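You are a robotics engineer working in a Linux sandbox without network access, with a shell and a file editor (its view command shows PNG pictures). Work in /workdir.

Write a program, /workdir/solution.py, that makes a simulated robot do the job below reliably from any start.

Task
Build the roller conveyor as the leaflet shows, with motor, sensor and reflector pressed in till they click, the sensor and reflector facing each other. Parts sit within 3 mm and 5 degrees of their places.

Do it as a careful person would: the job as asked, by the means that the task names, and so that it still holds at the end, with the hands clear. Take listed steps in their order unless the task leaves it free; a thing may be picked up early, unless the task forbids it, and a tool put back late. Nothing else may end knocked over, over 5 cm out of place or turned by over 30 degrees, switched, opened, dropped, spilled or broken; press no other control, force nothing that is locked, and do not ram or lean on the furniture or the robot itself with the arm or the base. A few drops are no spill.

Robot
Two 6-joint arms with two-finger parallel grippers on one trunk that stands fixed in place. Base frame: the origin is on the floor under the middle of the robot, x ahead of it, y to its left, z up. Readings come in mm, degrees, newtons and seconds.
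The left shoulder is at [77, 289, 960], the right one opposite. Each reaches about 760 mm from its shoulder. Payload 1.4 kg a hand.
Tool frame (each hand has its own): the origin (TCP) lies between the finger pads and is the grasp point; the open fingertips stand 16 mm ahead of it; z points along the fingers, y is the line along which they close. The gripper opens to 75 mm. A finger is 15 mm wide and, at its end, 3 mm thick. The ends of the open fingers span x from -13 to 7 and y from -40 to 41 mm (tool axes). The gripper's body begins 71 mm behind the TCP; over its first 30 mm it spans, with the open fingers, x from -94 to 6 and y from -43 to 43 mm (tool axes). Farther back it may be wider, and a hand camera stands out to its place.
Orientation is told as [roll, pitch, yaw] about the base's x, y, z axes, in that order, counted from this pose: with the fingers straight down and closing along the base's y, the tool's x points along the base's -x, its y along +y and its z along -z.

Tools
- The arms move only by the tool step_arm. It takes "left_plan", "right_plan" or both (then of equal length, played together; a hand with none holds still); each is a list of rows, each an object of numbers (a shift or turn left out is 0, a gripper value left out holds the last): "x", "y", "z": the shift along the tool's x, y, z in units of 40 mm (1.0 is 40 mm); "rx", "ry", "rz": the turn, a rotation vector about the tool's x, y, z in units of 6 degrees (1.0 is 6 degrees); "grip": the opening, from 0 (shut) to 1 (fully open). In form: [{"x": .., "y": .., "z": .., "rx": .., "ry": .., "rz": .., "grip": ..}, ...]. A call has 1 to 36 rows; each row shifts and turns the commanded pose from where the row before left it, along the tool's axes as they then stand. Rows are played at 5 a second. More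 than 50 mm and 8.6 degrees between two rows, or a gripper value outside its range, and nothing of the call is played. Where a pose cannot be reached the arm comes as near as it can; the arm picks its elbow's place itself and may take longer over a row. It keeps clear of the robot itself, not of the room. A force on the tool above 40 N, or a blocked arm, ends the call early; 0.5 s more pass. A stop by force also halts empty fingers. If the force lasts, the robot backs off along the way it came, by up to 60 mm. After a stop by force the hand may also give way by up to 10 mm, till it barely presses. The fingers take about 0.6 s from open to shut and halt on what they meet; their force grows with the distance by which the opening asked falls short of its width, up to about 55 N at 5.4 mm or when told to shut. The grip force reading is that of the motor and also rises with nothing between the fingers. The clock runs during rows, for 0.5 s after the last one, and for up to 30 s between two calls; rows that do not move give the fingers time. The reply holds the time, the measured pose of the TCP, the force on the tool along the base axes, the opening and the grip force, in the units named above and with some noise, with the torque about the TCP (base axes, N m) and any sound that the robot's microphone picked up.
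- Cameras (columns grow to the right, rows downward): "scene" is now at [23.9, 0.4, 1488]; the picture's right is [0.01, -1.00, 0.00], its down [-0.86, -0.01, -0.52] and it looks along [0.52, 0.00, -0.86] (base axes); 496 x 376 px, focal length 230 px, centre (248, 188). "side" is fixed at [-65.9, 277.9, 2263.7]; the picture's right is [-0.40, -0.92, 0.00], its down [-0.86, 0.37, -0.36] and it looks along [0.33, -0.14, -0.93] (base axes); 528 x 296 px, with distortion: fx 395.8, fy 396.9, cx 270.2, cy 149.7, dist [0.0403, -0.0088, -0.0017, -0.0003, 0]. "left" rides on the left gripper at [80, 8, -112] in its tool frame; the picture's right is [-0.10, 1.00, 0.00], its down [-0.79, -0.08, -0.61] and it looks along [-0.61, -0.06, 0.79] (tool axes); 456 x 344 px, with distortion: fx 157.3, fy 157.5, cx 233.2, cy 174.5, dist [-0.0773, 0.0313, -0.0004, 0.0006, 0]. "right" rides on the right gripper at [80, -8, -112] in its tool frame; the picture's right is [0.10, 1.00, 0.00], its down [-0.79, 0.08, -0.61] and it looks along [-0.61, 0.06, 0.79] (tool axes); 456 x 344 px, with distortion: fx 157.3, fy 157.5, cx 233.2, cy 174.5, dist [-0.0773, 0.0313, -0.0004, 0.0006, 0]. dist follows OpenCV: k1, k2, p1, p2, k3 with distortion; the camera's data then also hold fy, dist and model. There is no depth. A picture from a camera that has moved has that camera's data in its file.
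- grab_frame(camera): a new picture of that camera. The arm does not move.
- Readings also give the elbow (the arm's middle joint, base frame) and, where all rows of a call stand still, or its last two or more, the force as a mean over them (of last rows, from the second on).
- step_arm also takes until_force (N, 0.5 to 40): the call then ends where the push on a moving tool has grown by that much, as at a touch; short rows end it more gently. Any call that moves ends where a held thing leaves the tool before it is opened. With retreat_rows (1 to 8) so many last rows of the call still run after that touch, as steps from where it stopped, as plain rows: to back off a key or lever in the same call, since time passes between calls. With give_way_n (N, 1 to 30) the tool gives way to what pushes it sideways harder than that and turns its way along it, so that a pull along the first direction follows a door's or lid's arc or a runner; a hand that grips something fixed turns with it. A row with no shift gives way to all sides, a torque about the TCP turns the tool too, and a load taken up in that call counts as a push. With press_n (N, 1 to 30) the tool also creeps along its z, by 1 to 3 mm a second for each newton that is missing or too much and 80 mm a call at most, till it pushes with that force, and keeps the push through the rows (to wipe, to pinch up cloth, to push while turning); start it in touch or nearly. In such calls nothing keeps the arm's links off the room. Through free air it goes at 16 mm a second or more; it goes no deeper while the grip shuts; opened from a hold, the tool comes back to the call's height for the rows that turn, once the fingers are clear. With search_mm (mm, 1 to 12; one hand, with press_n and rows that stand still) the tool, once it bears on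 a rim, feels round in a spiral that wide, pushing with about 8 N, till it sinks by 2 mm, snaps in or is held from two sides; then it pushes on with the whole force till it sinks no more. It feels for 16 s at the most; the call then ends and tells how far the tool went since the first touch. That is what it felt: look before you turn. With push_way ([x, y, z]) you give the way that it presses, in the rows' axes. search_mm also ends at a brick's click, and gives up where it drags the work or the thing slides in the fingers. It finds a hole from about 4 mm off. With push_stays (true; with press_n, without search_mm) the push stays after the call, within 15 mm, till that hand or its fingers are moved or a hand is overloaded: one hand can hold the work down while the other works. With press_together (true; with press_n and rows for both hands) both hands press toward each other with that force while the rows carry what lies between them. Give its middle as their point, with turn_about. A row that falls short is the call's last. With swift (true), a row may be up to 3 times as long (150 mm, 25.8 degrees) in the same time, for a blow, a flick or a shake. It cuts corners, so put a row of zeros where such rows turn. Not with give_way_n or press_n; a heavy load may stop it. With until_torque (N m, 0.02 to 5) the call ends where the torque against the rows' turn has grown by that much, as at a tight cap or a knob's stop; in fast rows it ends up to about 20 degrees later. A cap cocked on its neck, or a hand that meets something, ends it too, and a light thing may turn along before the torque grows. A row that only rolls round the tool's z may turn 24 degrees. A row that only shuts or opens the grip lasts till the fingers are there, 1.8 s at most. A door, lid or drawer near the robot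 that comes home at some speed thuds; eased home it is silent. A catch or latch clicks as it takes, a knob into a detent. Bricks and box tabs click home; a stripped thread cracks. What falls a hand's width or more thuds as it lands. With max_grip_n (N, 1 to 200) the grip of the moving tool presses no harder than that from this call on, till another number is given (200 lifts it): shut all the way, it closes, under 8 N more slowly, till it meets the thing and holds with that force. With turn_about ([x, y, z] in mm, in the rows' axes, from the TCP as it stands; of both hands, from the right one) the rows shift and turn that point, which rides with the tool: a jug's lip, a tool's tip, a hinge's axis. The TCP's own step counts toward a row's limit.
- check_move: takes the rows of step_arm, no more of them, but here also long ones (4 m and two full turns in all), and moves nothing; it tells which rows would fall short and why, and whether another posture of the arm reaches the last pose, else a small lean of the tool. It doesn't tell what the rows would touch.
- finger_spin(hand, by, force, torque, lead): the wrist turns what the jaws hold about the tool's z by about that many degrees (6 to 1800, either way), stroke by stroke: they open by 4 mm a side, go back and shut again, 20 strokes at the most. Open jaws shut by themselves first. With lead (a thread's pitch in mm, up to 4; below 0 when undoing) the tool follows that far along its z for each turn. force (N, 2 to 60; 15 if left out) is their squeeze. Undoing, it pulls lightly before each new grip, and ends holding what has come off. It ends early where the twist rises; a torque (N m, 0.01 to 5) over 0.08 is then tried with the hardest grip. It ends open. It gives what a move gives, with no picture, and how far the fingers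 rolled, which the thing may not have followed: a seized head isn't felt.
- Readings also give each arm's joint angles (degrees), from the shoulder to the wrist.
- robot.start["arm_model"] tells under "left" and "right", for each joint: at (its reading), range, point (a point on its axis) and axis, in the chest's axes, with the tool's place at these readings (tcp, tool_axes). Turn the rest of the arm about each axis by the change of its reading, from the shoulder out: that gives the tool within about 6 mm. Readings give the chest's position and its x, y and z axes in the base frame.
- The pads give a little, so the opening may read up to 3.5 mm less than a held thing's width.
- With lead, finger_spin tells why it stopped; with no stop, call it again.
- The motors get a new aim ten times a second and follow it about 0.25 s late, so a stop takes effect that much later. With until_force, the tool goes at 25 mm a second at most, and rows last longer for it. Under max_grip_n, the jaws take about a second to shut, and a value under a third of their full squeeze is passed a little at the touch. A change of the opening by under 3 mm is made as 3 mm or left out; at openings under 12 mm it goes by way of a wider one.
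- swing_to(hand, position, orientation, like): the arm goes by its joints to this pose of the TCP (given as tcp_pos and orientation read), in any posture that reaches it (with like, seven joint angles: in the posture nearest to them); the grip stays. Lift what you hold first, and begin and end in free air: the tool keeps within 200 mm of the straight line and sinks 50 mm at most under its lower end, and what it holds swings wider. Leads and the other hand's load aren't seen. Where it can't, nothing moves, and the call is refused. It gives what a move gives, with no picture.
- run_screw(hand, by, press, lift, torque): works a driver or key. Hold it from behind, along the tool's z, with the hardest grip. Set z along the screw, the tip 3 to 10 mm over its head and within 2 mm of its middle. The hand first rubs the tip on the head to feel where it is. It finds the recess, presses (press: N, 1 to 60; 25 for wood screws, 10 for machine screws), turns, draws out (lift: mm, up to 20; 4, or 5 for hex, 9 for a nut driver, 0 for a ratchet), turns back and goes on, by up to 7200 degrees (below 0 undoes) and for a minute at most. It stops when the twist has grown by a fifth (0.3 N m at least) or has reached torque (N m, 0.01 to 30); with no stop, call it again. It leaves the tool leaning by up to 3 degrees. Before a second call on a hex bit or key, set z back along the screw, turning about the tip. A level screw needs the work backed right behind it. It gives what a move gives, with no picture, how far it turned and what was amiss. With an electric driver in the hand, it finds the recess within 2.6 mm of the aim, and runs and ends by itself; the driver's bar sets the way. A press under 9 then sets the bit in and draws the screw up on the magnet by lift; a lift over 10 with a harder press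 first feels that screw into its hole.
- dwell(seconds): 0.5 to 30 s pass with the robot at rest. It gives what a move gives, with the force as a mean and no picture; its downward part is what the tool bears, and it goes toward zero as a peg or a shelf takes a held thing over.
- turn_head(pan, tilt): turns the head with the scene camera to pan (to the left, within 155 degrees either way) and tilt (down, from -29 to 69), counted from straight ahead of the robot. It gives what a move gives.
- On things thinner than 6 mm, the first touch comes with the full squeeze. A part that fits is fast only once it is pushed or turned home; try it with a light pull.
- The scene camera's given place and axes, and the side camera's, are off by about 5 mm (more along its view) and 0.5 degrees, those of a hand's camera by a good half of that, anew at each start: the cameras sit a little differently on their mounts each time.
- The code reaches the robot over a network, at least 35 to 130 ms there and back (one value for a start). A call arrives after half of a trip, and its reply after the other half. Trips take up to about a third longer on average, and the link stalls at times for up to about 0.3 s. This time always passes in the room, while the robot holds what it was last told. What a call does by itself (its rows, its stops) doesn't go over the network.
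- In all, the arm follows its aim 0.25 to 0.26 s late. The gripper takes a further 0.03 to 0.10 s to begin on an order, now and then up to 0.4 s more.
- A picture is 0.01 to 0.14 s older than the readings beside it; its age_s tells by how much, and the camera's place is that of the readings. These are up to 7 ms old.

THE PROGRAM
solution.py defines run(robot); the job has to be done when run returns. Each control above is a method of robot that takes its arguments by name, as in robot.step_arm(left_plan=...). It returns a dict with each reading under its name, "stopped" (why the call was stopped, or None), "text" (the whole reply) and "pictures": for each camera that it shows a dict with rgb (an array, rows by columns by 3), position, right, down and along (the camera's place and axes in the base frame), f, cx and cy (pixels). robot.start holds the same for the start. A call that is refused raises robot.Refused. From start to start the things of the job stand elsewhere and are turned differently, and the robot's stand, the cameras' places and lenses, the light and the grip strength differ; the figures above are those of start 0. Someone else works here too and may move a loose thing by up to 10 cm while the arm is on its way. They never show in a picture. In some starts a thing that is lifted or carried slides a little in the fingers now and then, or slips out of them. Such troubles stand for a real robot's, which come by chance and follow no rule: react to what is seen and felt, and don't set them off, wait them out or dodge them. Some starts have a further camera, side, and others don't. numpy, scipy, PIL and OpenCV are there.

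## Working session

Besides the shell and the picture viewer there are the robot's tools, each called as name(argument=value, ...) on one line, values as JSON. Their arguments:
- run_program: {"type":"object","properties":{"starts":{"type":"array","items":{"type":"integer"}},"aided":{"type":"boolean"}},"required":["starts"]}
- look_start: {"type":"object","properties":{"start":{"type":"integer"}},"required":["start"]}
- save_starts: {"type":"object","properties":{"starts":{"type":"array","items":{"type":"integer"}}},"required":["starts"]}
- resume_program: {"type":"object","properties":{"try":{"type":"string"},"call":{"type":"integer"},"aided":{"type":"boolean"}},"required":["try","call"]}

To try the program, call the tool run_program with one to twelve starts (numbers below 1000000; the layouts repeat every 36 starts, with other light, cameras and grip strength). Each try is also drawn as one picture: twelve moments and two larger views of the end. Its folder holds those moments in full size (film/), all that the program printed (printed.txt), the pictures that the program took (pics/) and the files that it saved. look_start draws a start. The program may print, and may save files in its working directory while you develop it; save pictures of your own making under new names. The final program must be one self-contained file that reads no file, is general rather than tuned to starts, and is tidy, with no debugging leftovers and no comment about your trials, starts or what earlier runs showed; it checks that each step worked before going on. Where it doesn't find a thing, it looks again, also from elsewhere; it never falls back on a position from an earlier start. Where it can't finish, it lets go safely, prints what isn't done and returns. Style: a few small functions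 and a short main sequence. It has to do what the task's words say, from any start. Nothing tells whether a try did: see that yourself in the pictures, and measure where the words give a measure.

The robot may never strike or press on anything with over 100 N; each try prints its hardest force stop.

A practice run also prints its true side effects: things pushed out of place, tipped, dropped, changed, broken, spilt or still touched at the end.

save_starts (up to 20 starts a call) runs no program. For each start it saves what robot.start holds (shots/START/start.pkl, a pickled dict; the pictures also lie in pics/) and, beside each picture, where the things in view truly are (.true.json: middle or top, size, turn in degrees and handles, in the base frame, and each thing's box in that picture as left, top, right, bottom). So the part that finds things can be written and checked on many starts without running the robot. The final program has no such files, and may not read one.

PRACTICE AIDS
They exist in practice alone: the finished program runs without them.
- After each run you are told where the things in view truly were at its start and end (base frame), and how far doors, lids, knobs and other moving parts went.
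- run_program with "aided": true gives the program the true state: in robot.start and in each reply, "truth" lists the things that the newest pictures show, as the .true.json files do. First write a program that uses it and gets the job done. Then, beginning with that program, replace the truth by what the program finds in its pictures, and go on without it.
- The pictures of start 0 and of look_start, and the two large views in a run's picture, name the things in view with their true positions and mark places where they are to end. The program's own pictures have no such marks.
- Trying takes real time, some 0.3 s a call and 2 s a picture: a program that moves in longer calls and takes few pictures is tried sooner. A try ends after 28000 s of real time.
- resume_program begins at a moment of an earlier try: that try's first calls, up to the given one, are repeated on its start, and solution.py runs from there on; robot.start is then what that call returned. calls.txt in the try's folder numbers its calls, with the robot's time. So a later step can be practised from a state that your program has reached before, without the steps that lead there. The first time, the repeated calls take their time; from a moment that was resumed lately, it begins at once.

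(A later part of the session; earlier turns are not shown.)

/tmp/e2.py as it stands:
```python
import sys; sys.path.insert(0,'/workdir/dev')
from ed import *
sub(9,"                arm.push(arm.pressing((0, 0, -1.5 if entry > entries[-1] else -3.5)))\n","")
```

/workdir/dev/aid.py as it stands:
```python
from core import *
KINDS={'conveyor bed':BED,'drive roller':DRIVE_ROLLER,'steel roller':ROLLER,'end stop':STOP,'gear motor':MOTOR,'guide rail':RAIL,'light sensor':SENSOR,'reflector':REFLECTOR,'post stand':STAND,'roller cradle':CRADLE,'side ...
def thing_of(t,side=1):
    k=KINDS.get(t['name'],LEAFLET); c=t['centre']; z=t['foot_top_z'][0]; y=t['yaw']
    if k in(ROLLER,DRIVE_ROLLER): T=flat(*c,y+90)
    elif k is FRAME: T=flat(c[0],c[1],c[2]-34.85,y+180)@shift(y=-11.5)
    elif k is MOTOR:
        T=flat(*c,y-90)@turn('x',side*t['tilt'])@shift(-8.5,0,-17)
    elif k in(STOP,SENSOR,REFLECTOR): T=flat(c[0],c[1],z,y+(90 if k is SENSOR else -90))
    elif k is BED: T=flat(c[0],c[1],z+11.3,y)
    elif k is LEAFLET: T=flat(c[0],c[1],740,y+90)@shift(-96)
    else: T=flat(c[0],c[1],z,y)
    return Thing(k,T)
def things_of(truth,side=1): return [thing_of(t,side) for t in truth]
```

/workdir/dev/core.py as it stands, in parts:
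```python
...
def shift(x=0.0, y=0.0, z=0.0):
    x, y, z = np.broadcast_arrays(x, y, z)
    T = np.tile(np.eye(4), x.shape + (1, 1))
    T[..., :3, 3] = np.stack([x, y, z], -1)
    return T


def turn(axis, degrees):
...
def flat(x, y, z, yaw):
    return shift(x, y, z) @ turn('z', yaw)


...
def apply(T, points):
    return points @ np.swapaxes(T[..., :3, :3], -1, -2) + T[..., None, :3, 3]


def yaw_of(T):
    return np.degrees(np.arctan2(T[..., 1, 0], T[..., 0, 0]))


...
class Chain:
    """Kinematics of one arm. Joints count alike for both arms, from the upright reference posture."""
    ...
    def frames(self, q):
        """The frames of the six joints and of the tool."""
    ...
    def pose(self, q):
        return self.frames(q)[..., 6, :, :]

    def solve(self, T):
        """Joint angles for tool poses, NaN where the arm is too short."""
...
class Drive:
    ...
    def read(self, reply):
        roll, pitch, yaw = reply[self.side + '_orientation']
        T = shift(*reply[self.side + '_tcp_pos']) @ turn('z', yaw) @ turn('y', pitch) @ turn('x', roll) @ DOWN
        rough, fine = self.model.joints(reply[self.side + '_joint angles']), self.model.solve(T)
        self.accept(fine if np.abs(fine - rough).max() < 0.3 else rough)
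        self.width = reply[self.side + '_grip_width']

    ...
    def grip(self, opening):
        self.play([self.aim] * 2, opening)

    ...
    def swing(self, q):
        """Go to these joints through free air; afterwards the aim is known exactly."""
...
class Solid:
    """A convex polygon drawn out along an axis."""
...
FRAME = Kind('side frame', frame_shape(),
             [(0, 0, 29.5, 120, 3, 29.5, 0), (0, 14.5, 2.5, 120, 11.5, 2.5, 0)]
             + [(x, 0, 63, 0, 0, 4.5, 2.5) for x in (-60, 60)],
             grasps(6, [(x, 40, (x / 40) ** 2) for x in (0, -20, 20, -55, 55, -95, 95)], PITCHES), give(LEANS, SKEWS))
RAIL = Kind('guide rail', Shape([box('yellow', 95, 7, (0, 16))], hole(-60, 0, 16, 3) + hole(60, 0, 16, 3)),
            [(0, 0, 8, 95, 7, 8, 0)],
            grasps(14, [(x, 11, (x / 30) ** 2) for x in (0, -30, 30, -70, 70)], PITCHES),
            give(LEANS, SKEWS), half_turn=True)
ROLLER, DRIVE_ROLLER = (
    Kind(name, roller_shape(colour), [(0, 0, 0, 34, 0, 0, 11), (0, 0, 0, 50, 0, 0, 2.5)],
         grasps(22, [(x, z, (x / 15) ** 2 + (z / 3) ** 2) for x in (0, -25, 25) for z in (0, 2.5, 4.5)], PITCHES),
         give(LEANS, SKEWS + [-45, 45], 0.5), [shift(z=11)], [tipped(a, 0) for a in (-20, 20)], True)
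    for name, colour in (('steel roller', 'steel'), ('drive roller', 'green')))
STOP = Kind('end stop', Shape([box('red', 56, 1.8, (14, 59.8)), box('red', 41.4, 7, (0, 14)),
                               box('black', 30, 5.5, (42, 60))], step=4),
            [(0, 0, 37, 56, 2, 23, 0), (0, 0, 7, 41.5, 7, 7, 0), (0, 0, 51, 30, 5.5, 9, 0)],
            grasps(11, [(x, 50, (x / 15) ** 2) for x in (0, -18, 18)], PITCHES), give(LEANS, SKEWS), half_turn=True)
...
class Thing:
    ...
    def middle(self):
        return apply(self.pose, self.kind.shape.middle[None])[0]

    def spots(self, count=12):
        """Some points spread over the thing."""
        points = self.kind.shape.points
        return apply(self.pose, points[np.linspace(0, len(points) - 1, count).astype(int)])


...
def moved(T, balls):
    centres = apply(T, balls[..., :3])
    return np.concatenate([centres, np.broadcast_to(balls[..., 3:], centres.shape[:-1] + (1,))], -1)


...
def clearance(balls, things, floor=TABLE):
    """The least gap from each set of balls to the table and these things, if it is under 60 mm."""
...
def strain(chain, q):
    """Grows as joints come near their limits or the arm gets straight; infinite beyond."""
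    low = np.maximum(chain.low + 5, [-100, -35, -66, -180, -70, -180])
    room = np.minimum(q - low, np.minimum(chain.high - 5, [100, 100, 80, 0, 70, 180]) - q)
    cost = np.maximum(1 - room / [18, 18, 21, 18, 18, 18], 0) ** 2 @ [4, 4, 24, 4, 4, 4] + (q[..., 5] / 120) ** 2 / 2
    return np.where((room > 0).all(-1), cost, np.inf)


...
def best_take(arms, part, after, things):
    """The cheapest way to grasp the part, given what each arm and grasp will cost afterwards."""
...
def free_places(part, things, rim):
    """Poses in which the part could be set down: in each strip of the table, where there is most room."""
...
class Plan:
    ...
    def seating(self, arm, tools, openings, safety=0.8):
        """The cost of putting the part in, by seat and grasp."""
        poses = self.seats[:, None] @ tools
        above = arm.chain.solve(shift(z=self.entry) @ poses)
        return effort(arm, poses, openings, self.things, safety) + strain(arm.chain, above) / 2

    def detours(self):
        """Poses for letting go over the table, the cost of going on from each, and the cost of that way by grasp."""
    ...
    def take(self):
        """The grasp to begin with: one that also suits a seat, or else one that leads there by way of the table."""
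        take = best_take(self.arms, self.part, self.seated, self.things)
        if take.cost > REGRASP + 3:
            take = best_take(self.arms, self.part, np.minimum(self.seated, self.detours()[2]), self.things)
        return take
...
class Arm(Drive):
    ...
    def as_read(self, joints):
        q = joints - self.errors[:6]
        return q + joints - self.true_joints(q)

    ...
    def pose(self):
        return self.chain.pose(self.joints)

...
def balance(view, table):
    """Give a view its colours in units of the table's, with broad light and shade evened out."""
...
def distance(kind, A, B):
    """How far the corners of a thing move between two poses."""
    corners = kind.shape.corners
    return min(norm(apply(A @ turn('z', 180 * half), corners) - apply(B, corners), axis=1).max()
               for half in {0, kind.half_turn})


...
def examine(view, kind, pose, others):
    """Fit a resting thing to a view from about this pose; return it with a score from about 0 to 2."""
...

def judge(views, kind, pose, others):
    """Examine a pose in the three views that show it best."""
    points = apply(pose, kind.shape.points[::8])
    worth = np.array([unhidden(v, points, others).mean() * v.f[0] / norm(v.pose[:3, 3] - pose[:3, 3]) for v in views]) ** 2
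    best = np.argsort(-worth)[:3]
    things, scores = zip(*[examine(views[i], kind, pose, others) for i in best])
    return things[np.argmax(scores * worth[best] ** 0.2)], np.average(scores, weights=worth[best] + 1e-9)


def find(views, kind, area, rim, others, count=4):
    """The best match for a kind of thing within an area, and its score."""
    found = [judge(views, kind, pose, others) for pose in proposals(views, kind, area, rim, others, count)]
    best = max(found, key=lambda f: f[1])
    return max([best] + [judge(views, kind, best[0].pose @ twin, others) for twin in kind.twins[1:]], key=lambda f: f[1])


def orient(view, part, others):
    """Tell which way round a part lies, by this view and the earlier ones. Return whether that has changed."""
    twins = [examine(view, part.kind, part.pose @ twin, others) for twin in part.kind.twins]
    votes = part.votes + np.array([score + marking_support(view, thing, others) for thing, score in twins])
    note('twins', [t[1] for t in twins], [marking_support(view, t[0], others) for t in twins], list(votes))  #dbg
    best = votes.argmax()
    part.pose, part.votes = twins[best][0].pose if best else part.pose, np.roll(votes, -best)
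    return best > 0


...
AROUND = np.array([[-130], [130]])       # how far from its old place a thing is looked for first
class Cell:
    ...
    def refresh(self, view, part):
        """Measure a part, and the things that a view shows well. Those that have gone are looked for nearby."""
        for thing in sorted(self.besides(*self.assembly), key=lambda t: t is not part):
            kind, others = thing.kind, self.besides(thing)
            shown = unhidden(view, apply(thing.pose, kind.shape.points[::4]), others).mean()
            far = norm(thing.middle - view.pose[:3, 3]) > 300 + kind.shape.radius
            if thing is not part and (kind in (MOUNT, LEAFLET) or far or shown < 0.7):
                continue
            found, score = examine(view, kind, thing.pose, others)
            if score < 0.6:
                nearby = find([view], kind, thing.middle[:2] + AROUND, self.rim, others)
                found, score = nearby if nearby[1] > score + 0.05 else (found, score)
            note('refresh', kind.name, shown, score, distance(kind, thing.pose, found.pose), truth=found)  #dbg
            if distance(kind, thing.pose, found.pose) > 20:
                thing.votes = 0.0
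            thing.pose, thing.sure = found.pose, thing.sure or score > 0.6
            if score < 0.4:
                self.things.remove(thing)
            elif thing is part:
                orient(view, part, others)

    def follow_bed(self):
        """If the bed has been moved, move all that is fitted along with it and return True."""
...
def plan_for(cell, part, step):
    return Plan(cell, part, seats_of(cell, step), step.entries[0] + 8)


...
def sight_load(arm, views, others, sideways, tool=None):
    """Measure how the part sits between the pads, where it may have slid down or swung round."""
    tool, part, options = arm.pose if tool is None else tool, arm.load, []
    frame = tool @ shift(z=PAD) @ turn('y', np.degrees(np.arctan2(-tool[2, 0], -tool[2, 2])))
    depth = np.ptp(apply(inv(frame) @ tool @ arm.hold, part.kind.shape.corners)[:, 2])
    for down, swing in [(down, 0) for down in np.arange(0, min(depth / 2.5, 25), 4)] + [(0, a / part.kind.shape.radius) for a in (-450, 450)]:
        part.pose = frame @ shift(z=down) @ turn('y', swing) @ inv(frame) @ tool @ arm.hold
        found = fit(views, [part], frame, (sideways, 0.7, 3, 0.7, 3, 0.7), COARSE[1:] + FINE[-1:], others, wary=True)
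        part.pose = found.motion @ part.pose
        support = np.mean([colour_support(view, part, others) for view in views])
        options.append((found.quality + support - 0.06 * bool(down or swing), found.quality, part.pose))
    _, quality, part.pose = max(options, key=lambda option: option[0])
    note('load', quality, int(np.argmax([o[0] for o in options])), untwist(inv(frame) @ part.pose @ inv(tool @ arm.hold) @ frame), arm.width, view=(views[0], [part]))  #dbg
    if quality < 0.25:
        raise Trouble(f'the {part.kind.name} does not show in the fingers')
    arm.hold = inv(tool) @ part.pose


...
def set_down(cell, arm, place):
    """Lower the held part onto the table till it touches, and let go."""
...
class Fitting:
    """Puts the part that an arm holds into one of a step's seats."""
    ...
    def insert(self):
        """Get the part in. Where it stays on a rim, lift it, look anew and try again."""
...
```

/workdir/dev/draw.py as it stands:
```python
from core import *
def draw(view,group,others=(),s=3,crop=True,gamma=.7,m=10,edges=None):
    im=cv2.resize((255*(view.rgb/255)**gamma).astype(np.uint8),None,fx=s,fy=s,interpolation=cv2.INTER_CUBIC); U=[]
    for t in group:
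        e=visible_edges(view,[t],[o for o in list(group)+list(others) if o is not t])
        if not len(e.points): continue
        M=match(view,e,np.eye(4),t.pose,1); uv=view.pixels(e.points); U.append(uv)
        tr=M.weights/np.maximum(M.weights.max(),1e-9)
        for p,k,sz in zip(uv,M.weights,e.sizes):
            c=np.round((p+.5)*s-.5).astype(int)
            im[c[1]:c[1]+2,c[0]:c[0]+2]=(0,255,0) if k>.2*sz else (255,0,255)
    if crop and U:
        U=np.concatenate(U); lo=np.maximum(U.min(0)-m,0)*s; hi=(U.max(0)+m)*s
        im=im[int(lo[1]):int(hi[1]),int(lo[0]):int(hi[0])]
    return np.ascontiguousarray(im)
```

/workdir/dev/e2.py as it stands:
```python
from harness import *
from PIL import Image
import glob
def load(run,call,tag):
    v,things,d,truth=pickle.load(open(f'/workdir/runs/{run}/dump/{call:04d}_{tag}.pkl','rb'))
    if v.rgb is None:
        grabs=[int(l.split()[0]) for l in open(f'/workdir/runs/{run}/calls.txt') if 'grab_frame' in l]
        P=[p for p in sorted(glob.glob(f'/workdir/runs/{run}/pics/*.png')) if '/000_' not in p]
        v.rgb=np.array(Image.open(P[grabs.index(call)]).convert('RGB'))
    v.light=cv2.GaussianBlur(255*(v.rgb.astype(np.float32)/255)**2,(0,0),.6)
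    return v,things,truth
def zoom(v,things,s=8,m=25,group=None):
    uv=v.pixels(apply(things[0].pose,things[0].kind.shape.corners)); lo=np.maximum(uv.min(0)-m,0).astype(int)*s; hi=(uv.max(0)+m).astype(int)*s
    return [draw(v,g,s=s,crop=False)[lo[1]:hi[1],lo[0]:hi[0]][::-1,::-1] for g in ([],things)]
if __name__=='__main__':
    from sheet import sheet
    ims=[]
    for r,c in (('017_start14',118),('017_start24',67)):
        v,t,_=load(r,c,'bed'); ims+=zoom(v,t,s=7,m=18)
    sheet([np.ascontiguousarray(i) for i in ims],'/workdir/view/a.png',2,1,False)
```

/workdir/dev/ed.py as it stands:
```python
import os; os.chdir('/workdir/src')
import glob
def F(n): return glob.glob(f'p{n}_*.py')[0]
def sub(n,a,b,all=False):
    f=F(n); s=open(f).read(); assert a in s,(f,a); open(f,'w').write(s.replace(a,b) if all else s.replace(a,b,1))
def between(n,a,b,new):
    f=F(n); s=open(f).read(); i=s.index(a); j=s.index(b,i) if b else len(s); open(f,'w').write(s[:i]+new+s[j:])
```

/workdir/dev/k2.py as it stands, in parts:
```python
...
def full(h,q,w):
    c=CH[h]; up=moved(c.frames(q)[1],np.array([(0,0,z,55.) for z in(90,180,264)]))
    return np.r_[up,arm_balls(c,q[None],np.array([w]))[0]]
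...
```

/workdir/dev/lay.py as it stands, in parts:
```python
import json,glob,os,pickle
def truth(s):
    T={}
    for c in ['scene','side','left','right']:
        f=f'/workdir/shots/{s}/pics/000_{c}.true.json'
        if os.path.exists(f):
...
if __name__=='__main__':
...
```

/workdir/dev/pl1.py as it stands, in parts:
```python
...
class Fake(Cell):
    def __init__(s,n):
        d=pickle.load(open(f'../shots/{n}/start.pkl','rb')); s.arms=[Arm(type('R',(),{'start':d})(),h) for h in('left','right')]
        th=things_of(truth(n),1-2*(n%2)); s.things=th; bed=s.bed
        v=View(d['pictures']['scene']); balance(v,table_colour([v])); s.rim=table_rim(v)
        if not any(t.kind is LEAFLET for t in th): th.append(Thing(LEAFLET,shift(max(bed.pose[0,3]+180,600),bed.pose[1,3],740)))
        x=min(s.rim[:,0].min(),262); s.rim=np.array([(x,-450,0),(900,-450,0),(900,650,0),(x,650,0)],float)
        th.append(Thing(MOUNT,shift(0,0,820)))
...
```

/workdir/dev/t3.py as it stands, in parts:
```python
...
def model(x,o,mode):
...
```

View /workdir/view/a.png

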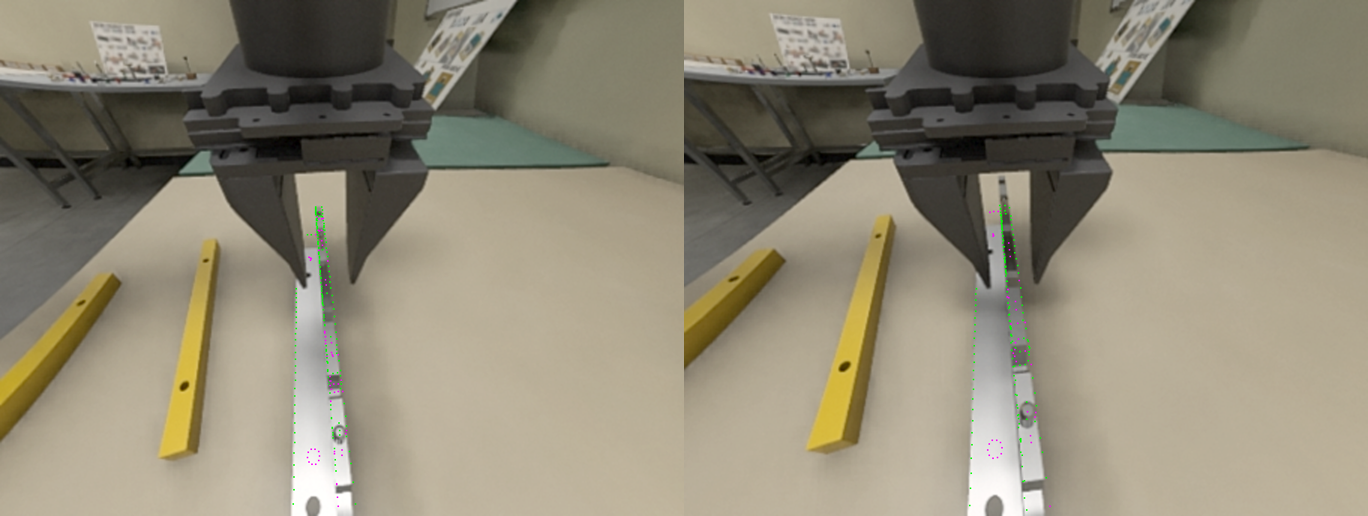

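```bash
cd /workdir/dev; ./E <<'EOF'
sub(7,'''def judge(views''','''def scan(view, kind, pose, others):
    """Examine a pose, and others along the thing's length, of which its long edges tell nothing."""
    shifts = [x for x in (0, -8, 8, -16, 16, -24, 24, -40, 40) if abs(x) < kind.shape.radius / 3]
    found = [examine(view, kind, pose @ shift(x), others) for x in shifts]
    return found[np.argmax([score - 0.04 * bool(x) for (_, score), x in zip(found, shifts)])]


def judge(views''')
sub(7,"twins = [examine(view, part.kind, part.pose @ twin, others) for twin in part.kind.twins]","twins = [scan(view, part.kind, part.pose @ twin, others) for twin in part.kind.twins]")
sub(8,"""            found, score = examine(view, kind, thing.pose, others)
            if score < 0.6:
                nearby = find([view], kind, thing.middle[:2] + AROUND, self.rim, others)
                found, score = nearby if nearby[1] > score + 0.05 else (found, score)
""","""            found, score = (scan if thing is part else examine)(view, kind, thing.pose, others)
            if score < 0.6:
                nearby = find([view], kind, thing.middle[:2] + AROUND, self.rim, others)
                found, score = nearby if nearby[1] > max(score + 0.15, 0.6) else (found, score)
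""")
sub(9,"""    for down, swing in [(down, 0) for down in np.arange(0, min(depth / 2.5, 25), 4)] + [(0, a / part.kind.shape.radius) for a in (-450, 450)]:
        part.pose = frame @ shift(z=down) @ turn('y', swing) @ inv(frame) @ tool @ arm.hold
""","""    slides = [shift(z=down) for down in np.arange(0, min(depth / 2.5, 25), 4)] + list(turn('y', np.array([-450, 450]) / radius))
    for i, slide in enumerate(slides + [shift(x) for x in (-10, 10, -20, 20) if abs(x) < radius / 6]):
        part.pose = frame @ slide @ inv(frame) @ tool @ arm.hold
""")
sub(9,"0.06 * bool(down or swing)","0.09 * bool(i)")
sub(9,"    depth = np.ptp(apply(inv(frame) @ tool @ arm.hold, part.kind.shape.corners)[:, 2])","    depth, radius = np.ptp(apply(inv(frame) @ tool @ arm.hold, part.kind.shape.corners)[:, 2]), part.kind.shape.radius")
EOF
cat > sc1.py <<'EOF'
import sys,glob,functools
from e2 import *
rng=np.random.default_rng(0)
@functools.cache
def cellof(run): return pickle.load(open(f'../runs/{run}/step0.pkl','rb'))[0]
files=sorted(glob.glob('../runs/026_start*/dump/*_close.pkl')); rng.shuffle(files); R={}
for f in files[:int(sys.argv[1])]:
    run=f.split('/')[2]; call=int(f.split('/')[-1][:4]); v,t,truth=load(run,call,'close'); part=t[0]
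    if part.kind not in (FRAME,RAIL,STOP,ROLLER): continue
    h=[l for l in open(f'../runs/{run}/calls.txt') if int(l.split()[0])==call]; h='right' in h[0]
    balance(v,cellof(run).arms[h].table); T=things_of(truth); others=[o for o in T if o.kind is not part.kind or norm(o.middle-part.middle)>30]
    ref,s0=examine(v,part.kind,part.pose,others); out=[]
    for dx in (0,rng.choice([-1,1])*rng.uniform(6,part.kind.shape.radius/3)):
        th,s=scan(v,part.kind,ref.pose@shift(dx),others); out.append(distance(part.kind,th.pose,ref.pose))
        if dx==0 and out[0]>6: print(run,call,part.kind.name,round(out[0]),round(s0,2),round(s,2))
    R.setdefault(part.kind.name,[]).append(out)
for k,r in R.items(): print(k,len(r),(np.array(r)>5).mean(0).round(2))
EOF
python sc1.py 300 2>&1 | tail -20; python wl1.py 600 2 2>&1 | tail -32
```

```text
026_start9 328 steel roller 8 0.51 0.55
026_start8 213 side frame 20 0.51 0.61
026_start15 568 steel roller 11 0.43 0.46
026_start8 215 side frame 24 0.4 0.5
side frame 34 [0.06 0.21]
steel roller 62 [0.03 0.08]
guide rail 26 [0.   0.12]
end stop 12 [0. 0.]
026_start11 598 end stop 19.36 0.73 2.00 0.00 0.16 | 18.77 0.73 3.00 4.00 0.16
026_start8 243 side frame 20.35 0.67 12.00 0.00 0.27 | 2.27 0.53 2.00 19.58 0.25
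026_start8 224 side frame 18.74 0.69 12.00 0.00 0.30 | 18.61 0.71 12.00 6.04 0.28
026_start15 183 motor 10.98 0.67 5.00 0.00 0.08 | 8.96 0.66 2.00 13.91 0.07
026_start15 161 motor 10.36 0.70 5.00 0.00 0.08 | 9.23 0.57 0.00 12.16 0.08
026_start15 123 motor 10.67 0.70 5.00 0.00 0.08 | 10.81 0.70 5.00 7.98 0.07
026_start15 142 motor 10.61 0.67 5.00 0.00 0.08 | 8.53 0.62 0.00 8.73 0.08
026_start8 301 side frame 24.77 0.69 12.00 0.00 0.25 | 24.91 0.69 12.00 4.49 0.25
end stop 13 [0.08 0.15] [0.08 0.15]
sensor 5 [0. 0.] [0. 0.]
drive roller 14 [0.   0.21] [0.   0.07]
guide rail 25 [0. 0.] [0. 0.]
side frame 56 [0.09 0.12] [0.05 0.05]
steel roller 67 [0.01 0.33] [0.   0.18]
reflector 6 [0. 0.] [0. 0.]
motor 28 [0.14 0.21] [0.14 0.18]
```

```bash
cd /workdir/dev; ls; cat pr1.py 2>/dev/null || grep -l probe *.py
```

```text
E
__pycache__
aid.py
ba.py
bl.pkl
bl.py
bl2.py
bl3.py
build.py
c1.py
c2.py
c3.py
c4.py
c5.py
c6.py
c7.py
c8.py
c9.py
close.py
col.pkl
core.py
d1.py
d2.py
d3.py
d4.py
d5.py
d6.py
d7.py
d8.py
data.py
dr.py
draw.py
e1.py
e2.py
e3.py
ed.py
f1.py
f2.py
final.py
fr1.py
harness.py
k1.py
k2.py
kerr.pkl
kin.py
lay.py
lg.py
m0.py
m1.py
m2.py
m3.py
m4.py
m5.py
m6.py
n1.py
n2.py
o1.py
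o_frame.pkl
o_ller.pkl
o_otor.pkl
o_rail.pkl
o_stop.pkl
pic.py
pl1.py
pl2.py
plot.py
pr1.py
pr2.py
probe.py
rec.py
rs1.py
run_survey.py
s1.py
s2.py
s3.py
s4.py
s5.py
s6.py
s7.py
sc1.py
sheet.py
sight.pkl
sight2.pkl
sm.py
st1.py
stub.py
t1.py
t2.py
t3.py
t4.py
t5.py
tr.py
tv.py
up.py
v1.py
v2.py
v3.py
v4.py
vis.py
wl1.py
z.py
from harness import *
D=[]
for s in (6,9):
    out,start=pickle.load(open(f'../runs/025_start{s}/probe.pkl','rb')); ch=Chain(start,('left','right')[s%2])
    if s==6:
        for q,t in out[:3]: print(len(q),t[:420])
    for q,t in out:
        m=re.search(r"row (\d+)[^;]*?meet the robot",t); D.append((ch,q,int(m[1])-1 if m else None))
M=[Thing(MOUNT,shift(z=820))]
rows=[]
for ch,q,k in D:
    i=k if k is not None else len(q)-1
    B=arm_balls(ch,q[i][None],np.array([75]))[0]; c=clearance(B[:,None],M,0); j=c.argmin()
    rows.append((k is not None,c[j],j,c[7+40],i))
R=np.array(rows,float); print(R[:,0].mean())
for j in np.unique(R[:,2]):
    a=R[(R[:,2]==j)&(R[:,0]>0)&(R[:,4]>0),1]; b=R[(R[:,2]==j)&(R[:,0]==0),1]
    print(int(j),BODY_BALLS[int(j)-7] if 7<=j<BULKY else '',len(a),np.percentile(a,[0,10,50,90,100]).round(0) if len(a) else '', 'free',len(b),np.percentile(b,[0,50]).round(0) if len(b) else '')
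```

```bash
cd /workdir/dev; cat probe.py; cat ../solution.py; grep -n "meet the robot" ../runs/026_start9/notes.txt | head -3 | cut -c1-220; grep -n "take guide" ../runs/026_start9/notes.txt | head
```

```text
from harness import *
def run(robot):
    cell=Cell(robot); rng=np.random.default_rng(START); out=[]
    for a in cell.arms: a.swing(a.model.solve(a.rest_pose()))
    arm=cell.arms[START%2]; sg=1-2*(START%2)
    home=flat(330,289*sg,960,0)@DOWN; arm.swing(arm.model.solve(home))
    while len(out)<330:
        T=flat(170,sg*rng.uniform(-150,520),rng.uniform(748,860),rng.uniform(-130,130))@turn('y',rng.uniform(-50,45))@turn('x',rng.normal(0,12))@DOWN
        P=shift(np.arange(136,-1,-4.))@T; q=arm.model.solve(P)
        ok=np.isfinite(strain(arm.model,q))
        if not ok[:20].all(): continue
        n=ok.argmin() if not ok.all() else len(ok); P=P[:n]; q=q[:n]
        c=clearance(arm_balls(arm.model,q,np.full(n,75)),cell.things,0)
        if c[0]<25 or c[-1]>0: continue
        A=np.r_[[home],P]; st=[untwist(X)/np.repeat([40,np.radians(6)],3) for X in inv(A[:-1])@A[1:]]
        plan=[dict(zip(('x','y','z','rx','ry','rz'),s.tolist())) for s in st]
        try: t=robot.check_move(**{arm.side+'_plan':plan})['text']
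        except robot.Refused as e: t='REF '+str(e)
        out.append((q,t))
    pickle.dump((out,robot.start),open('probe.pkl','wb'))
import sys; sys.path.insert(0,'/workdir/dev')
def run(robot):
    from harness import job
    job(robot,troubles=4)
716:602 1052s EVENT step_arm [left hand out of reach, approached as far as the arm can: row 6 (row 6: the arm would meet the robot's body; short by 7.0 mm and 0.0 degrees)]
662:549 941s take guide rail 0.43 left 16 34.00
703:584 1004s take guide rail inf left 0 None
708:591 1022s take guide rail inf left 0 None
713:598 1040s take guide rail 27.38 left 79 54.00
721:607 1065s take guide rail inf left 0 None
726:614 1084s take guide rail inf left 0 None
```

```bash
cd /workdir/dev; cp probe.py probe2.py; python - <<'EOF'
s=open('probe2.py').read()
s=s.replace("arm.swing(arm.model.solve(home))","arm.swing(arm.model.solve(home)); arm.grip(30); arm.grip(30)").replace("rng.uniform(748,860)","rng.uniform(748,840)").replace("rng.normal(0,12)","rng.normal(0,16)").replace("np.full(n,75)","np.full(n,30)").replace("c[-1]>0","c[-1]>10").replace("flat(170,","flat(rng.uniform(140,170),")
open('probe2.py','w').write(s)
EOF
cat > ../solution.py <<'EOF'
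import sys; sys.path.insert(0,'/workdir/dev')
def run(robot):
    import probe2
    probe2.run(robot)
EOF
```

```text
(no output)
```

run_program(starts=[6,9], aided=true)

```text
start 6: the program ran to its end; ended at 39 s after 335 calls; force stops 0; side effects: none; picture: runs/027_start6/film.png
truly, at the start (base frame, mm): conveyor bed middle [377.0, 101.0, 752.0], turned -92.0 degrees; side frame middle [393.0, 442.0, 775.0], turned -96.0 degrees; guide rail middle [259.0, 358.0, 748.0], turned 78.0 degrees; side frame middle [569.0, 455.0, 775.0], turned 27.0 degrees; guide rail middle [192.0, 504.0, 748.0], turned 82.0 degrees; drive roller middle [242.0, -130.0, 751.0], turned -173.0 degrees; steel roller middle [315.0, -284.0, 759.0], turned -90.0 degrees; steel roller middle [202.0, 10.0, 751.0], turned 28.0 degrees; steel roller middle [608.0, -168.0, 751.0], turned -8.0 degrees; steel roller middle [430.0, -406.0, 751.0], turned -93.0 degrees; end stop middle [409.0, -342.0, 770.0], turned -87.0 degrees; gear motor middle [389.0, -116.0, 754.0], turned -56.0 degrees; light sensor middle [465.0, -161.0, 800.0], turned -83.0 degrees; reflector middle [471.0, -225.0, 800.0], turned -83.0 degrees; roller cradle middle [315.0, -195.0, 746.0], turned -90.0 degrees; post stand middle [468.0, -193.0, 749.0], turned -83.0 degrees
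truly, at the end (base frame, mm): conveyor bed middle [377.0, 101.0, 752.0], turned -92.0 degrees; side frame middle [393.0, 442.0, 775.0], turned -96.0 degrees; guide rail middle [259.0, 358.0, 748.0], turned 78.0 degrees; side frame middle [569.0, 455.0, 775.0], turned 27.0 degrees; guide rail middle [192.0, 504.0, 748.0], turned 82.0 degrees; drive roller middle [242.0, -130.0, 751.0], turned -173.0 degrees; steel roller middle [315.0, -284.0, 759.0], turned -90.0 degrees; steel roller middle [202.0, 10.0, 751.0], turned 28.0 degrees; steel roller middle [608.0, -168.0, 751.0], turned -8.0 degrees; steel roller middle [430.0, -406.0, 751.0], turned -93.0 degrees; end stop middle [409.0, -342.0, 770.0], turned -87.0 degrees; gear motor middle [389.0, -116.0, 754.0], turned -56.0 degrees; light sensor middle [465.0, -161.0, 800.0], turned -83.0 degrees; reflector middle [471.0, -225.0, 800.0], turned -83.0 degrees; conveyor leaflet middle [663.0, 123.0, 873.0], turned -90.0 degrees

start 9: the program ran to its end; ended at 24 s after 335 calls; force stops 0; side effects: none; picture: runs/027_start9/film.png
truly, at the start (base frame, mm): conveyor bed middle [405.0, 108.0, 752.0], turned -82.0 degrees; side frame middle [442.0, 400.0, 775.0], turned -73.0 degrees; guide rail middle [292.0, 435.0, 748.0], turned 112.0 degrees; side frame middle [559.0, 485.0, 775.0], turned -80.0 degrees; guide rail middle [197.0, 319.0, 748.0], turned 90.0 degrees; drive roller middle [215.0, -258.0, 751.0], turned 165.0 degrees; steel roller middle [239.0, 10.0, 751.0], turned 5.0 degrees; steel roller middle [345.0, -140.0, 759.0], turned -98.0 degrees; steel roller middle [555.0, -408.0, 751.0], turned 19.0 degrees; steel roller middle [333.0, -227.0, 759.0], turned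 -98.0 degrees; end stop middle [456.0, -301.0, 770.0], turned -76.0 degrees; gear motor middle [629.0, -187.0, 754.0], turned -68.0 degrees; light sensor middle [489.0, -111.0, 800.0], turned -88.0 degrees; reflector middle [491.0, -176.0, 800.0], turned -88.0 degrees; roller cradle middle [333.0, -226.0, 746.0], turned -98.0 degrees; conveyor leaflet middle [683.0, 101.0, 873.0], turned -84.0 degrees
truly, at the end (base frame, mm): conveyor bed middle [405.0, 108.0, 752.0], turned -82.0 degrees; side frame middle [442.0, 400.0, 775.0], turned -73.0 degrees; guide rail middle [292.0, 435.0, 748.0], turned 112.0 degrees; side frame middle [559.0, 485.0, 775.0], turned -80.0 degrees; guide rail middle [197.0, 319.0, 748.0], turned 90.0 degrees; drive roller middle [215.0, -258.0, 751.0], turned 165.0 degrees; steel roller middle [239.0, 10.0, 751.0], turned 5.0 degrees; steel roller middle [345.0, -140.0, 759.0], turned -98.0 degrees; steel roller middle [555.0, -408.0, 751.0], turned 19.0 degrees; steel roller middle [333.0, -227.0, 759.0], turned -98.0 degrees; end stop middle [456.0, -301.0, 770.0], turned -76.0 degrees; gear motor middle [629.0, -187.0, 754.0], turned -68.0 degrees; light sensor middle [489.0, -111.0, 800.0], turned -88.0 degrees; reflector middle [491.0, -176.0, 800.0], turned -88.0 degrees; roller cradle middle [333.0, -226.0, 746.0], turned -98.0 degrees; post stand middle [489.0, -143.0, 749.0], turned -88.0 degrees
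```

```bash
cd /workdir/dev; cat > pr3.py <<'EOF'
from harness import *
from scipy.optimize import least_squares
F=[];hit=[];W=[]
for run,w in (('025',75),('027',30)):
  for s in (6,9):
    out,start=pickle.load(open(f'../runs/{run}_start{s}/probe.pkl','rb')); ch=Chain(start,('left','right')[s%2])
    for q,t in out:
        m=re.search(r"row (\d+)[^;]*?meet the robot",t); k=int(m[1])-1 if m else None
        if k==0: continue
        F.append(ch.frames((q[k]+q[k-1])/2 if m else q[-1])); hit.append(bool(m)); W.append(w)
F=np.array(F); hit=np.array(hit); W=np.array(W); print(len(F),hit.mean())
# link, x,y,z,r, share of the opening; mirrored in y
init=[(6,91,1,-127,26,0),(6,-1,15,-55,30,1),(6,-1,30,-75,30,0),(6,-79,35,-70,36,0),(6,-70,10,-55,30,1),(6,-2,-5,4,25,1),(6,-6,3,-35,30,1),(6,16,10,-118,28,0),(4,-10,12,24,51,0),(6,-44,0,-130,50,0)]
L=[b[0] for b in init]; S=[b[5] for b in init]; x0=np.r_[np.array(init,float)[:,1:5].ravel(),144,801,854]
def gaps(x):
    B=x[:-3].reshape(-1,4); G=[]
    for sg in (1,-1):
        P=np.stack([apply(F[:,l],np.stack([0*W+b[0],sg*(b[1]+s*W/2),0*W+b[2]],-1)[:,None])[:,0] for l,s,b in zip(L,S,B)],1)
        d=np.stack([P[...,0]-x[-3],np.abs(P[...,1])-430,np.maximum(x[-2]-P[...,2],P[...,2]-x[-1])],-1)
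        G.append(norm(np.maximum(d,0),axis=-1)+np.minimum(d.max(-1),0)-B[:,3])
    return np.min(G,0)
def res(x,t):
    g=gaps(x); m=g.min(1); m=m-t*np.log(np.exp(-(g-m[:,None])/t).sum(1))
    return np.r_[np.where(hit,m,np.minimum(m,0))/2,(x-x0)/np.r_[np.full(len(x)-3,25),30,30,30]]
x=x0
for t in (4,2,.5): x=least_squares(res,x,args=(t,),loss='soft_l1',max_nfev=40).x
g=gaps(x); m=g.min(1); j=g.argmin(1)
for w in (75,30): print(w,np.percentile(m[hit&(W==w)],[0,2,10,50,90,98,100]).round(1),np.percentile(m[~hit&(W==w)],[0,5,50]).round(1),x[-3:].round())
for i,b in enumerate(x[:-3].reshape(-1,4)): print(L[i],S[i],b.round(),((j==i)&hit&(W==75)).sum(),((j==i)&hit&(W==30)).sum(),m[(j==i)&hit].std().round(1) if ((j==i)&hit).any() else '')
EOF
python pr3.py
```

```text
1320 0.9537878787878787
75 [-10.1  -6.1  -2.7  -0.1   3.3   8.4  39.8] [-8.1 -1.3  6.6] [147. 800. 854.]
30 [-15.1  -7.2  -2.8  -0.    2.7   7.7  46.5] [-6.4 -5.6  8.2] [147. 800. 854.]
6 0 [  91.    9. -122.   20.] 50 44 6.5
6 1 [ -0.  18. -57.  24.] 207 216 2.4
6 0 [-36.   0. -52.  53.] 2 42 2.6
6 0 [-80.  21. -78.  37.] 0 36 2.0
6 1 [-79.   4. -64.  38.] 114 57 2.8
6 1 [-1. -4.  9. 25.] 149 126 4.1
6 1 [  1.   7. -29.  24.] 106 102 5.5
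6 0 [  16.   -0. -111.   21.] 1 1 0.2
4 0 [-1.  3. 21. 38.] 0 2 0.1
6 0 [ -52.   -0. -125.   47.] 0 4 1.8
```

```bash
cd /workdir/dev; ./E <<'EOF'
between(4,"def off_mount(","def strain(",'''GUARDED = np.array([(91, 9, -122, 20, 0), (0, 18, -57, 24, 1), (-36, 0, -52, 53, 0), (-80, 21, -78, 37, 0), (-79, 4, -64, 38, 1),
                    (-1, -4, 9, 25, 1), (1, 7, -29, 24, 1), (-52, 0, -125, 47, 0)], float)      # balls; some ride on a finger
KEEP_OUT = Thing(Bulk(np.array([(0, 0, 827, 147, 430, 27, 0)])), np.eye(4))


def off_mount(arm, q, openings):
    """The gap between a hand and the robot's mount by the robot's own reckoning. It refuses to close that."""
    balls = GUARDED[:, :4] + np.multiply.outer(np.outer(openings / 2, GUARDED[:, 4]), [0, 1, 0, 0])
    return clearance(moved(arm.model.pose(arm.as_read(q)), np.hstack([balls, balls * [1, -1, 1, 1]])), [KEEP_OUT], 0)


''')
sub(6,"Bulk = namedtuple('Bulk', 'bulk')\n","")
sub(4,"FINGER = [","Bulk = namedtuple('Bulk', 'bulk')\nFINGER = [")
sub(4,"off_mount(arm, q[some], openings[some]) / 22","off_mount(arm, q[some], openings[some]) / 15")
sub(4,".min(1) < 220]",".min(1) < 230]")
sub(6,"np.maximum(off_mount(self, postures, openings) - 10, 0.5)","np.maximum(off_mount(self, postures, openings) - 3, 0.5)")
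sub(8,"""        if not cell.follow_bed() and all(learnt):
""","""        cell.things[0].pose = cell.arms[0].chain.place @ inv(cell.arms[0].model.place) @ MOUNT_POSE
        if not cell.follow_bed() and all(learnt):
""")
EOF
(python pl1.py $(seq 0 2 35) > /tmp/pl_a.txt 2>&1 &) ; python - <<'EOF'
from harness import *
cell,i,n=pickle.load(open('../runs/026_start7/step2.pkl','rb'))
for t in cell.things: print(t.kind.name,t.middle.round(),round(yaw_of(t.pose)),t.fitted)
step=STEPS[2]; part=[t for t in cell.things if t.kind is FRAME and not t.fitted][0]
plan=plan_for(cell,part,step); print('seated',plan.seated.min(1),np.isfinite(plan.seated).sum(1))
print('free',best_take(cell.arms,part,0*np.nan_to_num(plan.seated,posinf=0),plan.things)[:3])
P,on,held=plan.detours(); print(len(P),on.round(1),held.min(1))
print(plan.take()[:3]); print(cell.rim.min(0),cell.rim.max(0))
EOF
grep -n "" ../runs/026_start7/notes.txt | sed -n '/STEP 2 /,$p' | grep "take\|TROUBLE\|detour" | cut -c1-100 | head
```

```text
mount [  0.   0. 855.] 0 False
bed [468. 202. 755.] -2 False
leaflet [745. 136. 876.] -5 False
guide rail [411. 434. 749.] 88 False
guide rail [304. 540. 749.] -80 False
cradle [ 416. -136.  745.] -90 False
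stand [ 564. -102.  744.] 68 False
steel roller [ 533. -332.  750.] -49 False
steel roller [ 644. -357.  751.] -64 False
drive roller [ 329. -159.  751.] -94 False
end stop [ 546. -222.  770.] -14 False
sensor [585. -73. 801.] -22 False
reflector [ 559. -135.  801.] 155 False
steel roller [279. -89. 750.] 83 False
steel roller [ 673. -234.  751.] -69 False
side frame [692. 508. 776.] 4 False
motor [388. 213. 769.] 88 True
side frame [470. 259. 787.] -2 True
seated [0.00791125 0.10945599] [49 16]
free (np.float64(3.4258792134690568), <core.Arm object at 0x7f3f26969e80>, np.int64(62))
6 [10.5  9.   inf 10.   inf  inf] [10.04626239  8.99760507]
(inf, <core.Arm object at 0x7f3f26969e80>, 0)
[ 250. -452.  740.] [1048.  808.  740.]
267:226 469s take side frame inf left 0 None
268:226 469s TROUBLE no way to grasp the side frame
272:231 482s take side frame inf left 0 None
273:231 482s TROUBLE no way to grasp the side frame
277:236 494s take side frame inf left 0 None
278:236 494s TROUBLE no way to grasp the side frame
282:241 507s take side frame inf left 0 None
283:241 507s TROUBLE no way to grasp the side frame
287:246 519s take side frame inf left 0 None
288:246 519s TROUBLE no way to grasp the side frame
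```

```bash
cd /workdir/dev; ./E <<'EOF'
between(4,"def free_places(","class Plan:",'''def free_places(part, things, rim):
    """Poses in which the part could be set down: for each turn and each strip of the table, where there is most room."""
    x, y = np.moveaxis(np.mgrid[250:601:25, -475:575:25], 0, -1).reshape(-1, 7, 6, 2).swapaxes(0, 1).reshape(7, -1, 2).T
    planes, balls, places = Solid('table', rim[::20, :2], 0, 1).planes[:-2], part.kind.balls, [np.zeros((0, 4, 4))]
    rests = [r for r in part.kind.rests if r[2, 2] > 0.9 or r[2, 2] > part.pose[2, 2] - 0.5 and norm(r[2, :3] - part.pose[2, :3]) < 1.7]
    for rest, yaw in itertools.product(rests, range(0, 360, 30)):
        poses = flat(x, y, TABLE, yaw) @ rest
        spread = moved(poses, balls[::len(balls) // 24])
        room = clearance(spread, things, 0)
        inside = (planes[:, 3] - apply(poses, part.spots(12, False)) @ planes[:, :3].T).min((-1, -2))
        worth = np.where((room > 18) & (inside > 35), room + np.minimum(inside, 80) / 4 - np.hypot(x - 370, y) / 8, -np.inf)
        places.append(poses[worth.argmax(0), np.arange(7)][np.isfinite(worth.max(0))])
    return np.concatenate(places)


''')
sub(4,"part.spots(12, False)","balls[::len(balls) // 12, :3]")
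EOF
sed -i 's/s.rim=np.array(\[(x,-450,0),(900,-450,0),(900,650,0),(x,650,0)\],float)/s.rim=np.repeat(np.array([(x,-450,0),(900,-450,0),(900,650,0),(x,650,0)],float),20,0)/' pl1.py; pkill -f pl1.py; cat /tmp/pl_a.txt; python - <<'EOF'
from harness import *
cell,i,n=pickle.load(open('../runs/026_start7/step2.pkl','rb'))
step=STEPS[2]; part=[t for t in cell.things if t.kind is FRAME and not t.fitted][0]
plan=plan_for(cell,part,step); t0=time.time(); P=free_places(part,plan.things,cell.rim); print(time.time()-t0)
P,on,held=plan.detours(); print(len(P),on.round(1),held.min(1),time.time()-t0); print(np.c_[P[:,:2,3],yaw_of(P)].round().tolist())
print(plan.take()[:3]); 
EOF
```

```text
0 [445.  -1.] -85 208 R15^15L0 L1 L5^10 R2 R1 R1 R5 R5 L2 L1 R0 R1 R3 28s
0.30887413024902344
30 [13.6 13.6 12.7 13.2 13.2 13.6 12.9 13.2 13.   7.4  8.1  7.6  8.4  6.2
  7.6  6.1  6.4  6.8  6.1  6.8  6.4  9.6  6.2 13.7  8.   6.3 13.6 13.6
 12.7 13.9] [6.1252866  6.17419103] 1.2206003665924072
[[425.0, -400.0, 0.0], [450.0, -300.0, 0.0], [450.0, 25.0, 0.0], [600.0, 400.0, 0.0], [600.0, 425.0, 0.0], [450.0, -325.0, 30.0], [575.0, 400.0, 30.0], [600.0, 425.0, 30.0], [550.0, 475.0, 60.0], [500.0, -50.0, 90.0], [525.0, 500.0, 90.0], [550.0, 475.0, 120.0], [425.0, -325.0, 150.0], [550.0, 400.0, 150.0], [600.0, 500.0, 150.0], [450.0, 50.0, 180.0], [575.0, 400.0, 180.0], [600.0, 450.0, 180.0], [550.0, 400.0, -150.0], [600.0, 450.0, -150.0], [550.0, 475.0, -120.0], [475.0, -75.0, -90.0], [500.0, 500.0, -90.0], [350.0, -325.0, -60.0], [575.0, 400.0, -60.0], [525.0, 475.0, -60.0], [400.0, -350.0, -30.0], [400.0, -325.0, -30.0], [550.0, 375.0, -30.0], [600.0, 475.0, -30.0]]
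(np.float64(10.063218575401557), <core.Arm object at 0x7f98c9759e80>, np.int64(62))
```

```bash
cd /workdir/dev; (python pl1.py $(seq 0 2 35) > /tmp/pl_a.txt 2>&1 &) ; python pl1.py $(seq 1 2 35) > /tmp/pl_b.txt 2>&1; sleep 20; cat /tmp/pl_a.txt /tmp/pl_b.txt | sort -n
```

```text
Still running in the background as job /tmp/bash_jobs.1000/bd7d3336d3b7 (pid 9416).
```

```bash
cat /tmp/pl_a.txt /tmp/pl_b.txt | sort -n
```

```text
0 [445.  -1.] -85 208 R15^15L0 L1 L5^10 R2 R1 R1 R5 R5 L2 L1 R0 R1 R3 29s
1 [348.  99.] 172 202 R20L10L0 L0 L7L0 R4 R1 R1 R1 R18^10R1 L1 L1 R0 L4 R2 72s
2 [425.  52.] -99 202 R16R11L0 L0 L7R0 R4 L1 R1 R3 R4 L2 L1 R1 R1 R3 44s
3 [438.  58.] -89 202 R12L0 L0 L10^25 R5 L1 R1 R1 R1 L1 L1 R1 R1 R3 30s
4 [512. 184.] -95 262 L18L10L0 L2 L6^20 R8L1 L1 L4 R5 R5 L3 L2 R3 R3 R10L1 62s
5 [372.  32.] 168 202 R22^18R10L0 L0 L4^15 R1 R1 R1 R1 R4 L1 L1 R0 R4 R2 48s
6 [377. 101.] -92 196 L13^15L0 L0 L1 L1 R1 R4 R4 L6^10 L1 L2 R0 R1 R2 31s
7 [468. 194.] -2 256 L10L0 L0 L10L0 L1 L1 R2 R15^15 R29^18L1 L1 L1 R19L16 R2 R7L0 57s
8 [431. 117.] 92 190 R11^15 L1 L0 R4 R1 L1 R1 L5 L1 L1 R7L0 R7L0 R8L0 30s
9 [405. 108.] -82 196 R18R10L0 L0 L2^10 R6^10 L1 R1 R4 R4 L1 L19^30 R0 R0 R2 42s
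10 [403. 130.] -9 190 R17L10L0 L3 L0 R4 R1 L1 R5 R8L1 L1 L1 R7^18 R1 L4 61s
11 [432. 131.] -175 208 R13L0 L1 L4 R6 L1 R1 R1 R1 L1 L1 R0 R7L0 R2 32s
12 [489.  67.] -85 244 R23L10L0 L1 L4^20 R6^15 L1 R1 R5 R5 L3 L1 R0 R1 R5 43s
13 [274. 180.] -93 196 L16L10L0 L0 L7L0 R3 R1 R5^10 R8L1 R15^15L1 L1 L1 R0 R1 R1 90s
14 [515.  98.] -92 250 R27^30e54L1 L3 L4 L1 L1 R1 R1 R4 L4 L1 R1 R1 R10L2 26s
15 [494. -32.] 98 256 R17R10R0 L1 L2 R25^45e55 R1 R1 R4 R5 R1 L5 R1 R9L2 R2 52s
16 [385.  33.] 178 208 R15R1 L0 L7L0 R3 R1 R1 R1 R5 L1 L1 R4^18 R6 R2 34s
17 [454. 113.] -167 220 R31^18R10L0 L1 L4^20 L1 R1 R4 L5 R18^32 L1 L1 R0 L3 R2 58s
18 [446.  79.] -89 202 R17^15L0 L0 L2 L1 R1 L2 R4 R9^18 L2 L1 R0 R1 R3 40s
19 [458. 191.] -95 202 R23^10e54R10L0 L1 L2 L5 L1 L1 R1 R4 L1 L1 R1 L2 L3 51s
20 [394.  43.] -96 190 R22L12L0 L0 L1 R10R1 R1 R1 R4 R4 L2 L2 R0 R1 R2 61s
21 [459. 127.] -169 250 R20L1 L1 L5^20 R4 L1 R1 R4 R4^15 L1 L1 R1 L3 R2^6 31s
22 [424.  65.] -86 202 L14L8 L0 L0 R5 L1 R1 R5^10 R5 L1 L1 R0 R0 R2 34s
23 [512.  57.] -95 262 R33^15R10L0 L6 L10^30 R6 L1 R1 R5 R18^15 L6 L2 R2 R1 R6 60s
24 [517. 199.] -86 256 L8^18 L1 L1 L1 L1 L6^10 R7 R10 L2 L1 R2 R3 R9L1 27s
25 [457.  45.] -12 250 R19L10L0 L0 L3^10 R4 R1 R1 R2 R3 L1 L1 R2 R1 R8 44s
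26 [341. 115.] 151 208 L11L0 L1 L4^15 R4 R1 L4 R4 R10R1 L1 L1 R0 R9R2 R2 58s
27 [520. 163.] -91 262 R38^30L10L0 L2 L3^10 L10^15 L1 L1 R2 R5 L4 L1 R2 R2 R8L2 54s
28 [490.  15.] 177 262 L18^15L3 L1 L2^10 R2 R1 R4 R5 R9^10 L3 L1 R1 R8L1 R9R0 42s
29 [418. 132.] -85 202 R14L0 L0 L2 R6 L1 L1 R1 R4 L1 L1 R0 R0 L2 27s
30 [369.  29.] -92 202 L15^10L4 L0 L0 R5^10 R1 R1 R7^10 L9^10 L1 L4 R0 R1 R2 44s
31 [443.  -8.] 157 262 R17R11R0 L3^15 L13^20L0 R1 R1 R5 R6^15 R26^32 L2 L1 R3^10 R8^6 R2 58s
32 [431. 158.] -86 202 L14L2 L0 L14^10L1 L1 R1 L4 L4 R11^18 L1 L1 R0 R1 R4 43s
33 [406.  57.] 155 208 R17R10L0 L0 L0 R4 R1 R1 R2 R9^15 L1 L1 R2 R7L0 R2 55s
34 [389.  -1.] 159 202 R0 L0 L0 R4 R1 R1 R1 R4 L1 L1 R0 R8L1 R5 19s
35 [485. -55.] -92 250 R8^15 L8^15 L1 R1 R1 R4 R7^15 R14^30 R3 L2 R0 R1 R3 20s
```

```bash
cd /workdir/dev; ./E <<'EOF'
sub(9,"    part.failed = []\n","    arm.grasp = part.failed.pop()\n")
sub(9,"direct = plan.seating(arm, tool, opening, 0)\n","direct = plan.seating(arm, tool, opening, 0) + 4 * part.failed.count(arm.grasp)\n")
sub(9,"    fitting = Fitting(cell, arm, step, direct.argmin())\n","    fitting = Fitting(cell, arm, step, direct.argmin())\n    part.failed.append(arm.grasp)\n")
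sub(6,"        self.hold = None ","        self.grasp = None            # which of its grasps that is\n        self.hold = None ")
sub(9,"""                set_down(cell, arm, places[costs.argmin()])
""","""                if np.isfinite(costs).any():
                    set_down(cell, arm, places[costs.argmin()])
""")
EOF
cat > ../solution.py <<'EOF'
import sys; sys.path.insert(0,'/workdir/dev')
def run(robot):
    from harness import job
    job(robot,troubles=5)
EOF
cat sm.py; rm -rf /tmp/src_028; cp -r ../src /tmp/src_028; df -h /workdir | tail -1; du -sh ../runs
```

```text
# one-line-per-step summary of runs
import sys,glob,re,os
for d in sorted(sum((glob.glob(f'/workdir/runs/{a}*') for a in sys.argv[1:]),[])):
    if not os.path.exists(d+'/notes.txt'): continue
    print('==',os.path.basename(d)); out=[]; cur=None
    for l in open(d+'/notes.txt'):
        p=l.split(); k=p[2]
        if k=='STEP': cur=dict(n=p[3],name=p[-1],call=p[0],t=p[1],ev=[],a=0,g=0); out.append(cur)
        elif cur is None:
            if k in('EVENT','TROUBLE'): print('  ',l.strip()[:120])
        elif k=='END': print('  ',l.strip())
        elif k=='aimed': cur['a']+=1
        elif k=='gripped': cur['g']+=1
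        elif k=='TROUBLE': cur['ev'].append(f'@{p[0]} '+' '.join(p[3:]).replace('the ',''))
        elif k=='EVENT': cur['ev'].append(f'@{p[0]} '+('snap' if 'snap' in l else ' '.join(p[4:])[:50]))
        elif k=='check' and p[3]!='True': cur['ev'].append(f'@{p[0]} check false')
        elif k=='watch' and p[3]=='inf': cur['ev'].append('nowatch')
    print('  '+' | '.join(f"{c['n']}:{c['name'][:4]}@{c['call']} g{c['g']}a{c['a']}"+(' ['+'; '.join(c['ev'])+']' if c['ev'] else '') for c in out), 'end', p[0],p[1])
/dev/vda        252G  9.5G   72G  12% /
7.7G	../runs
```

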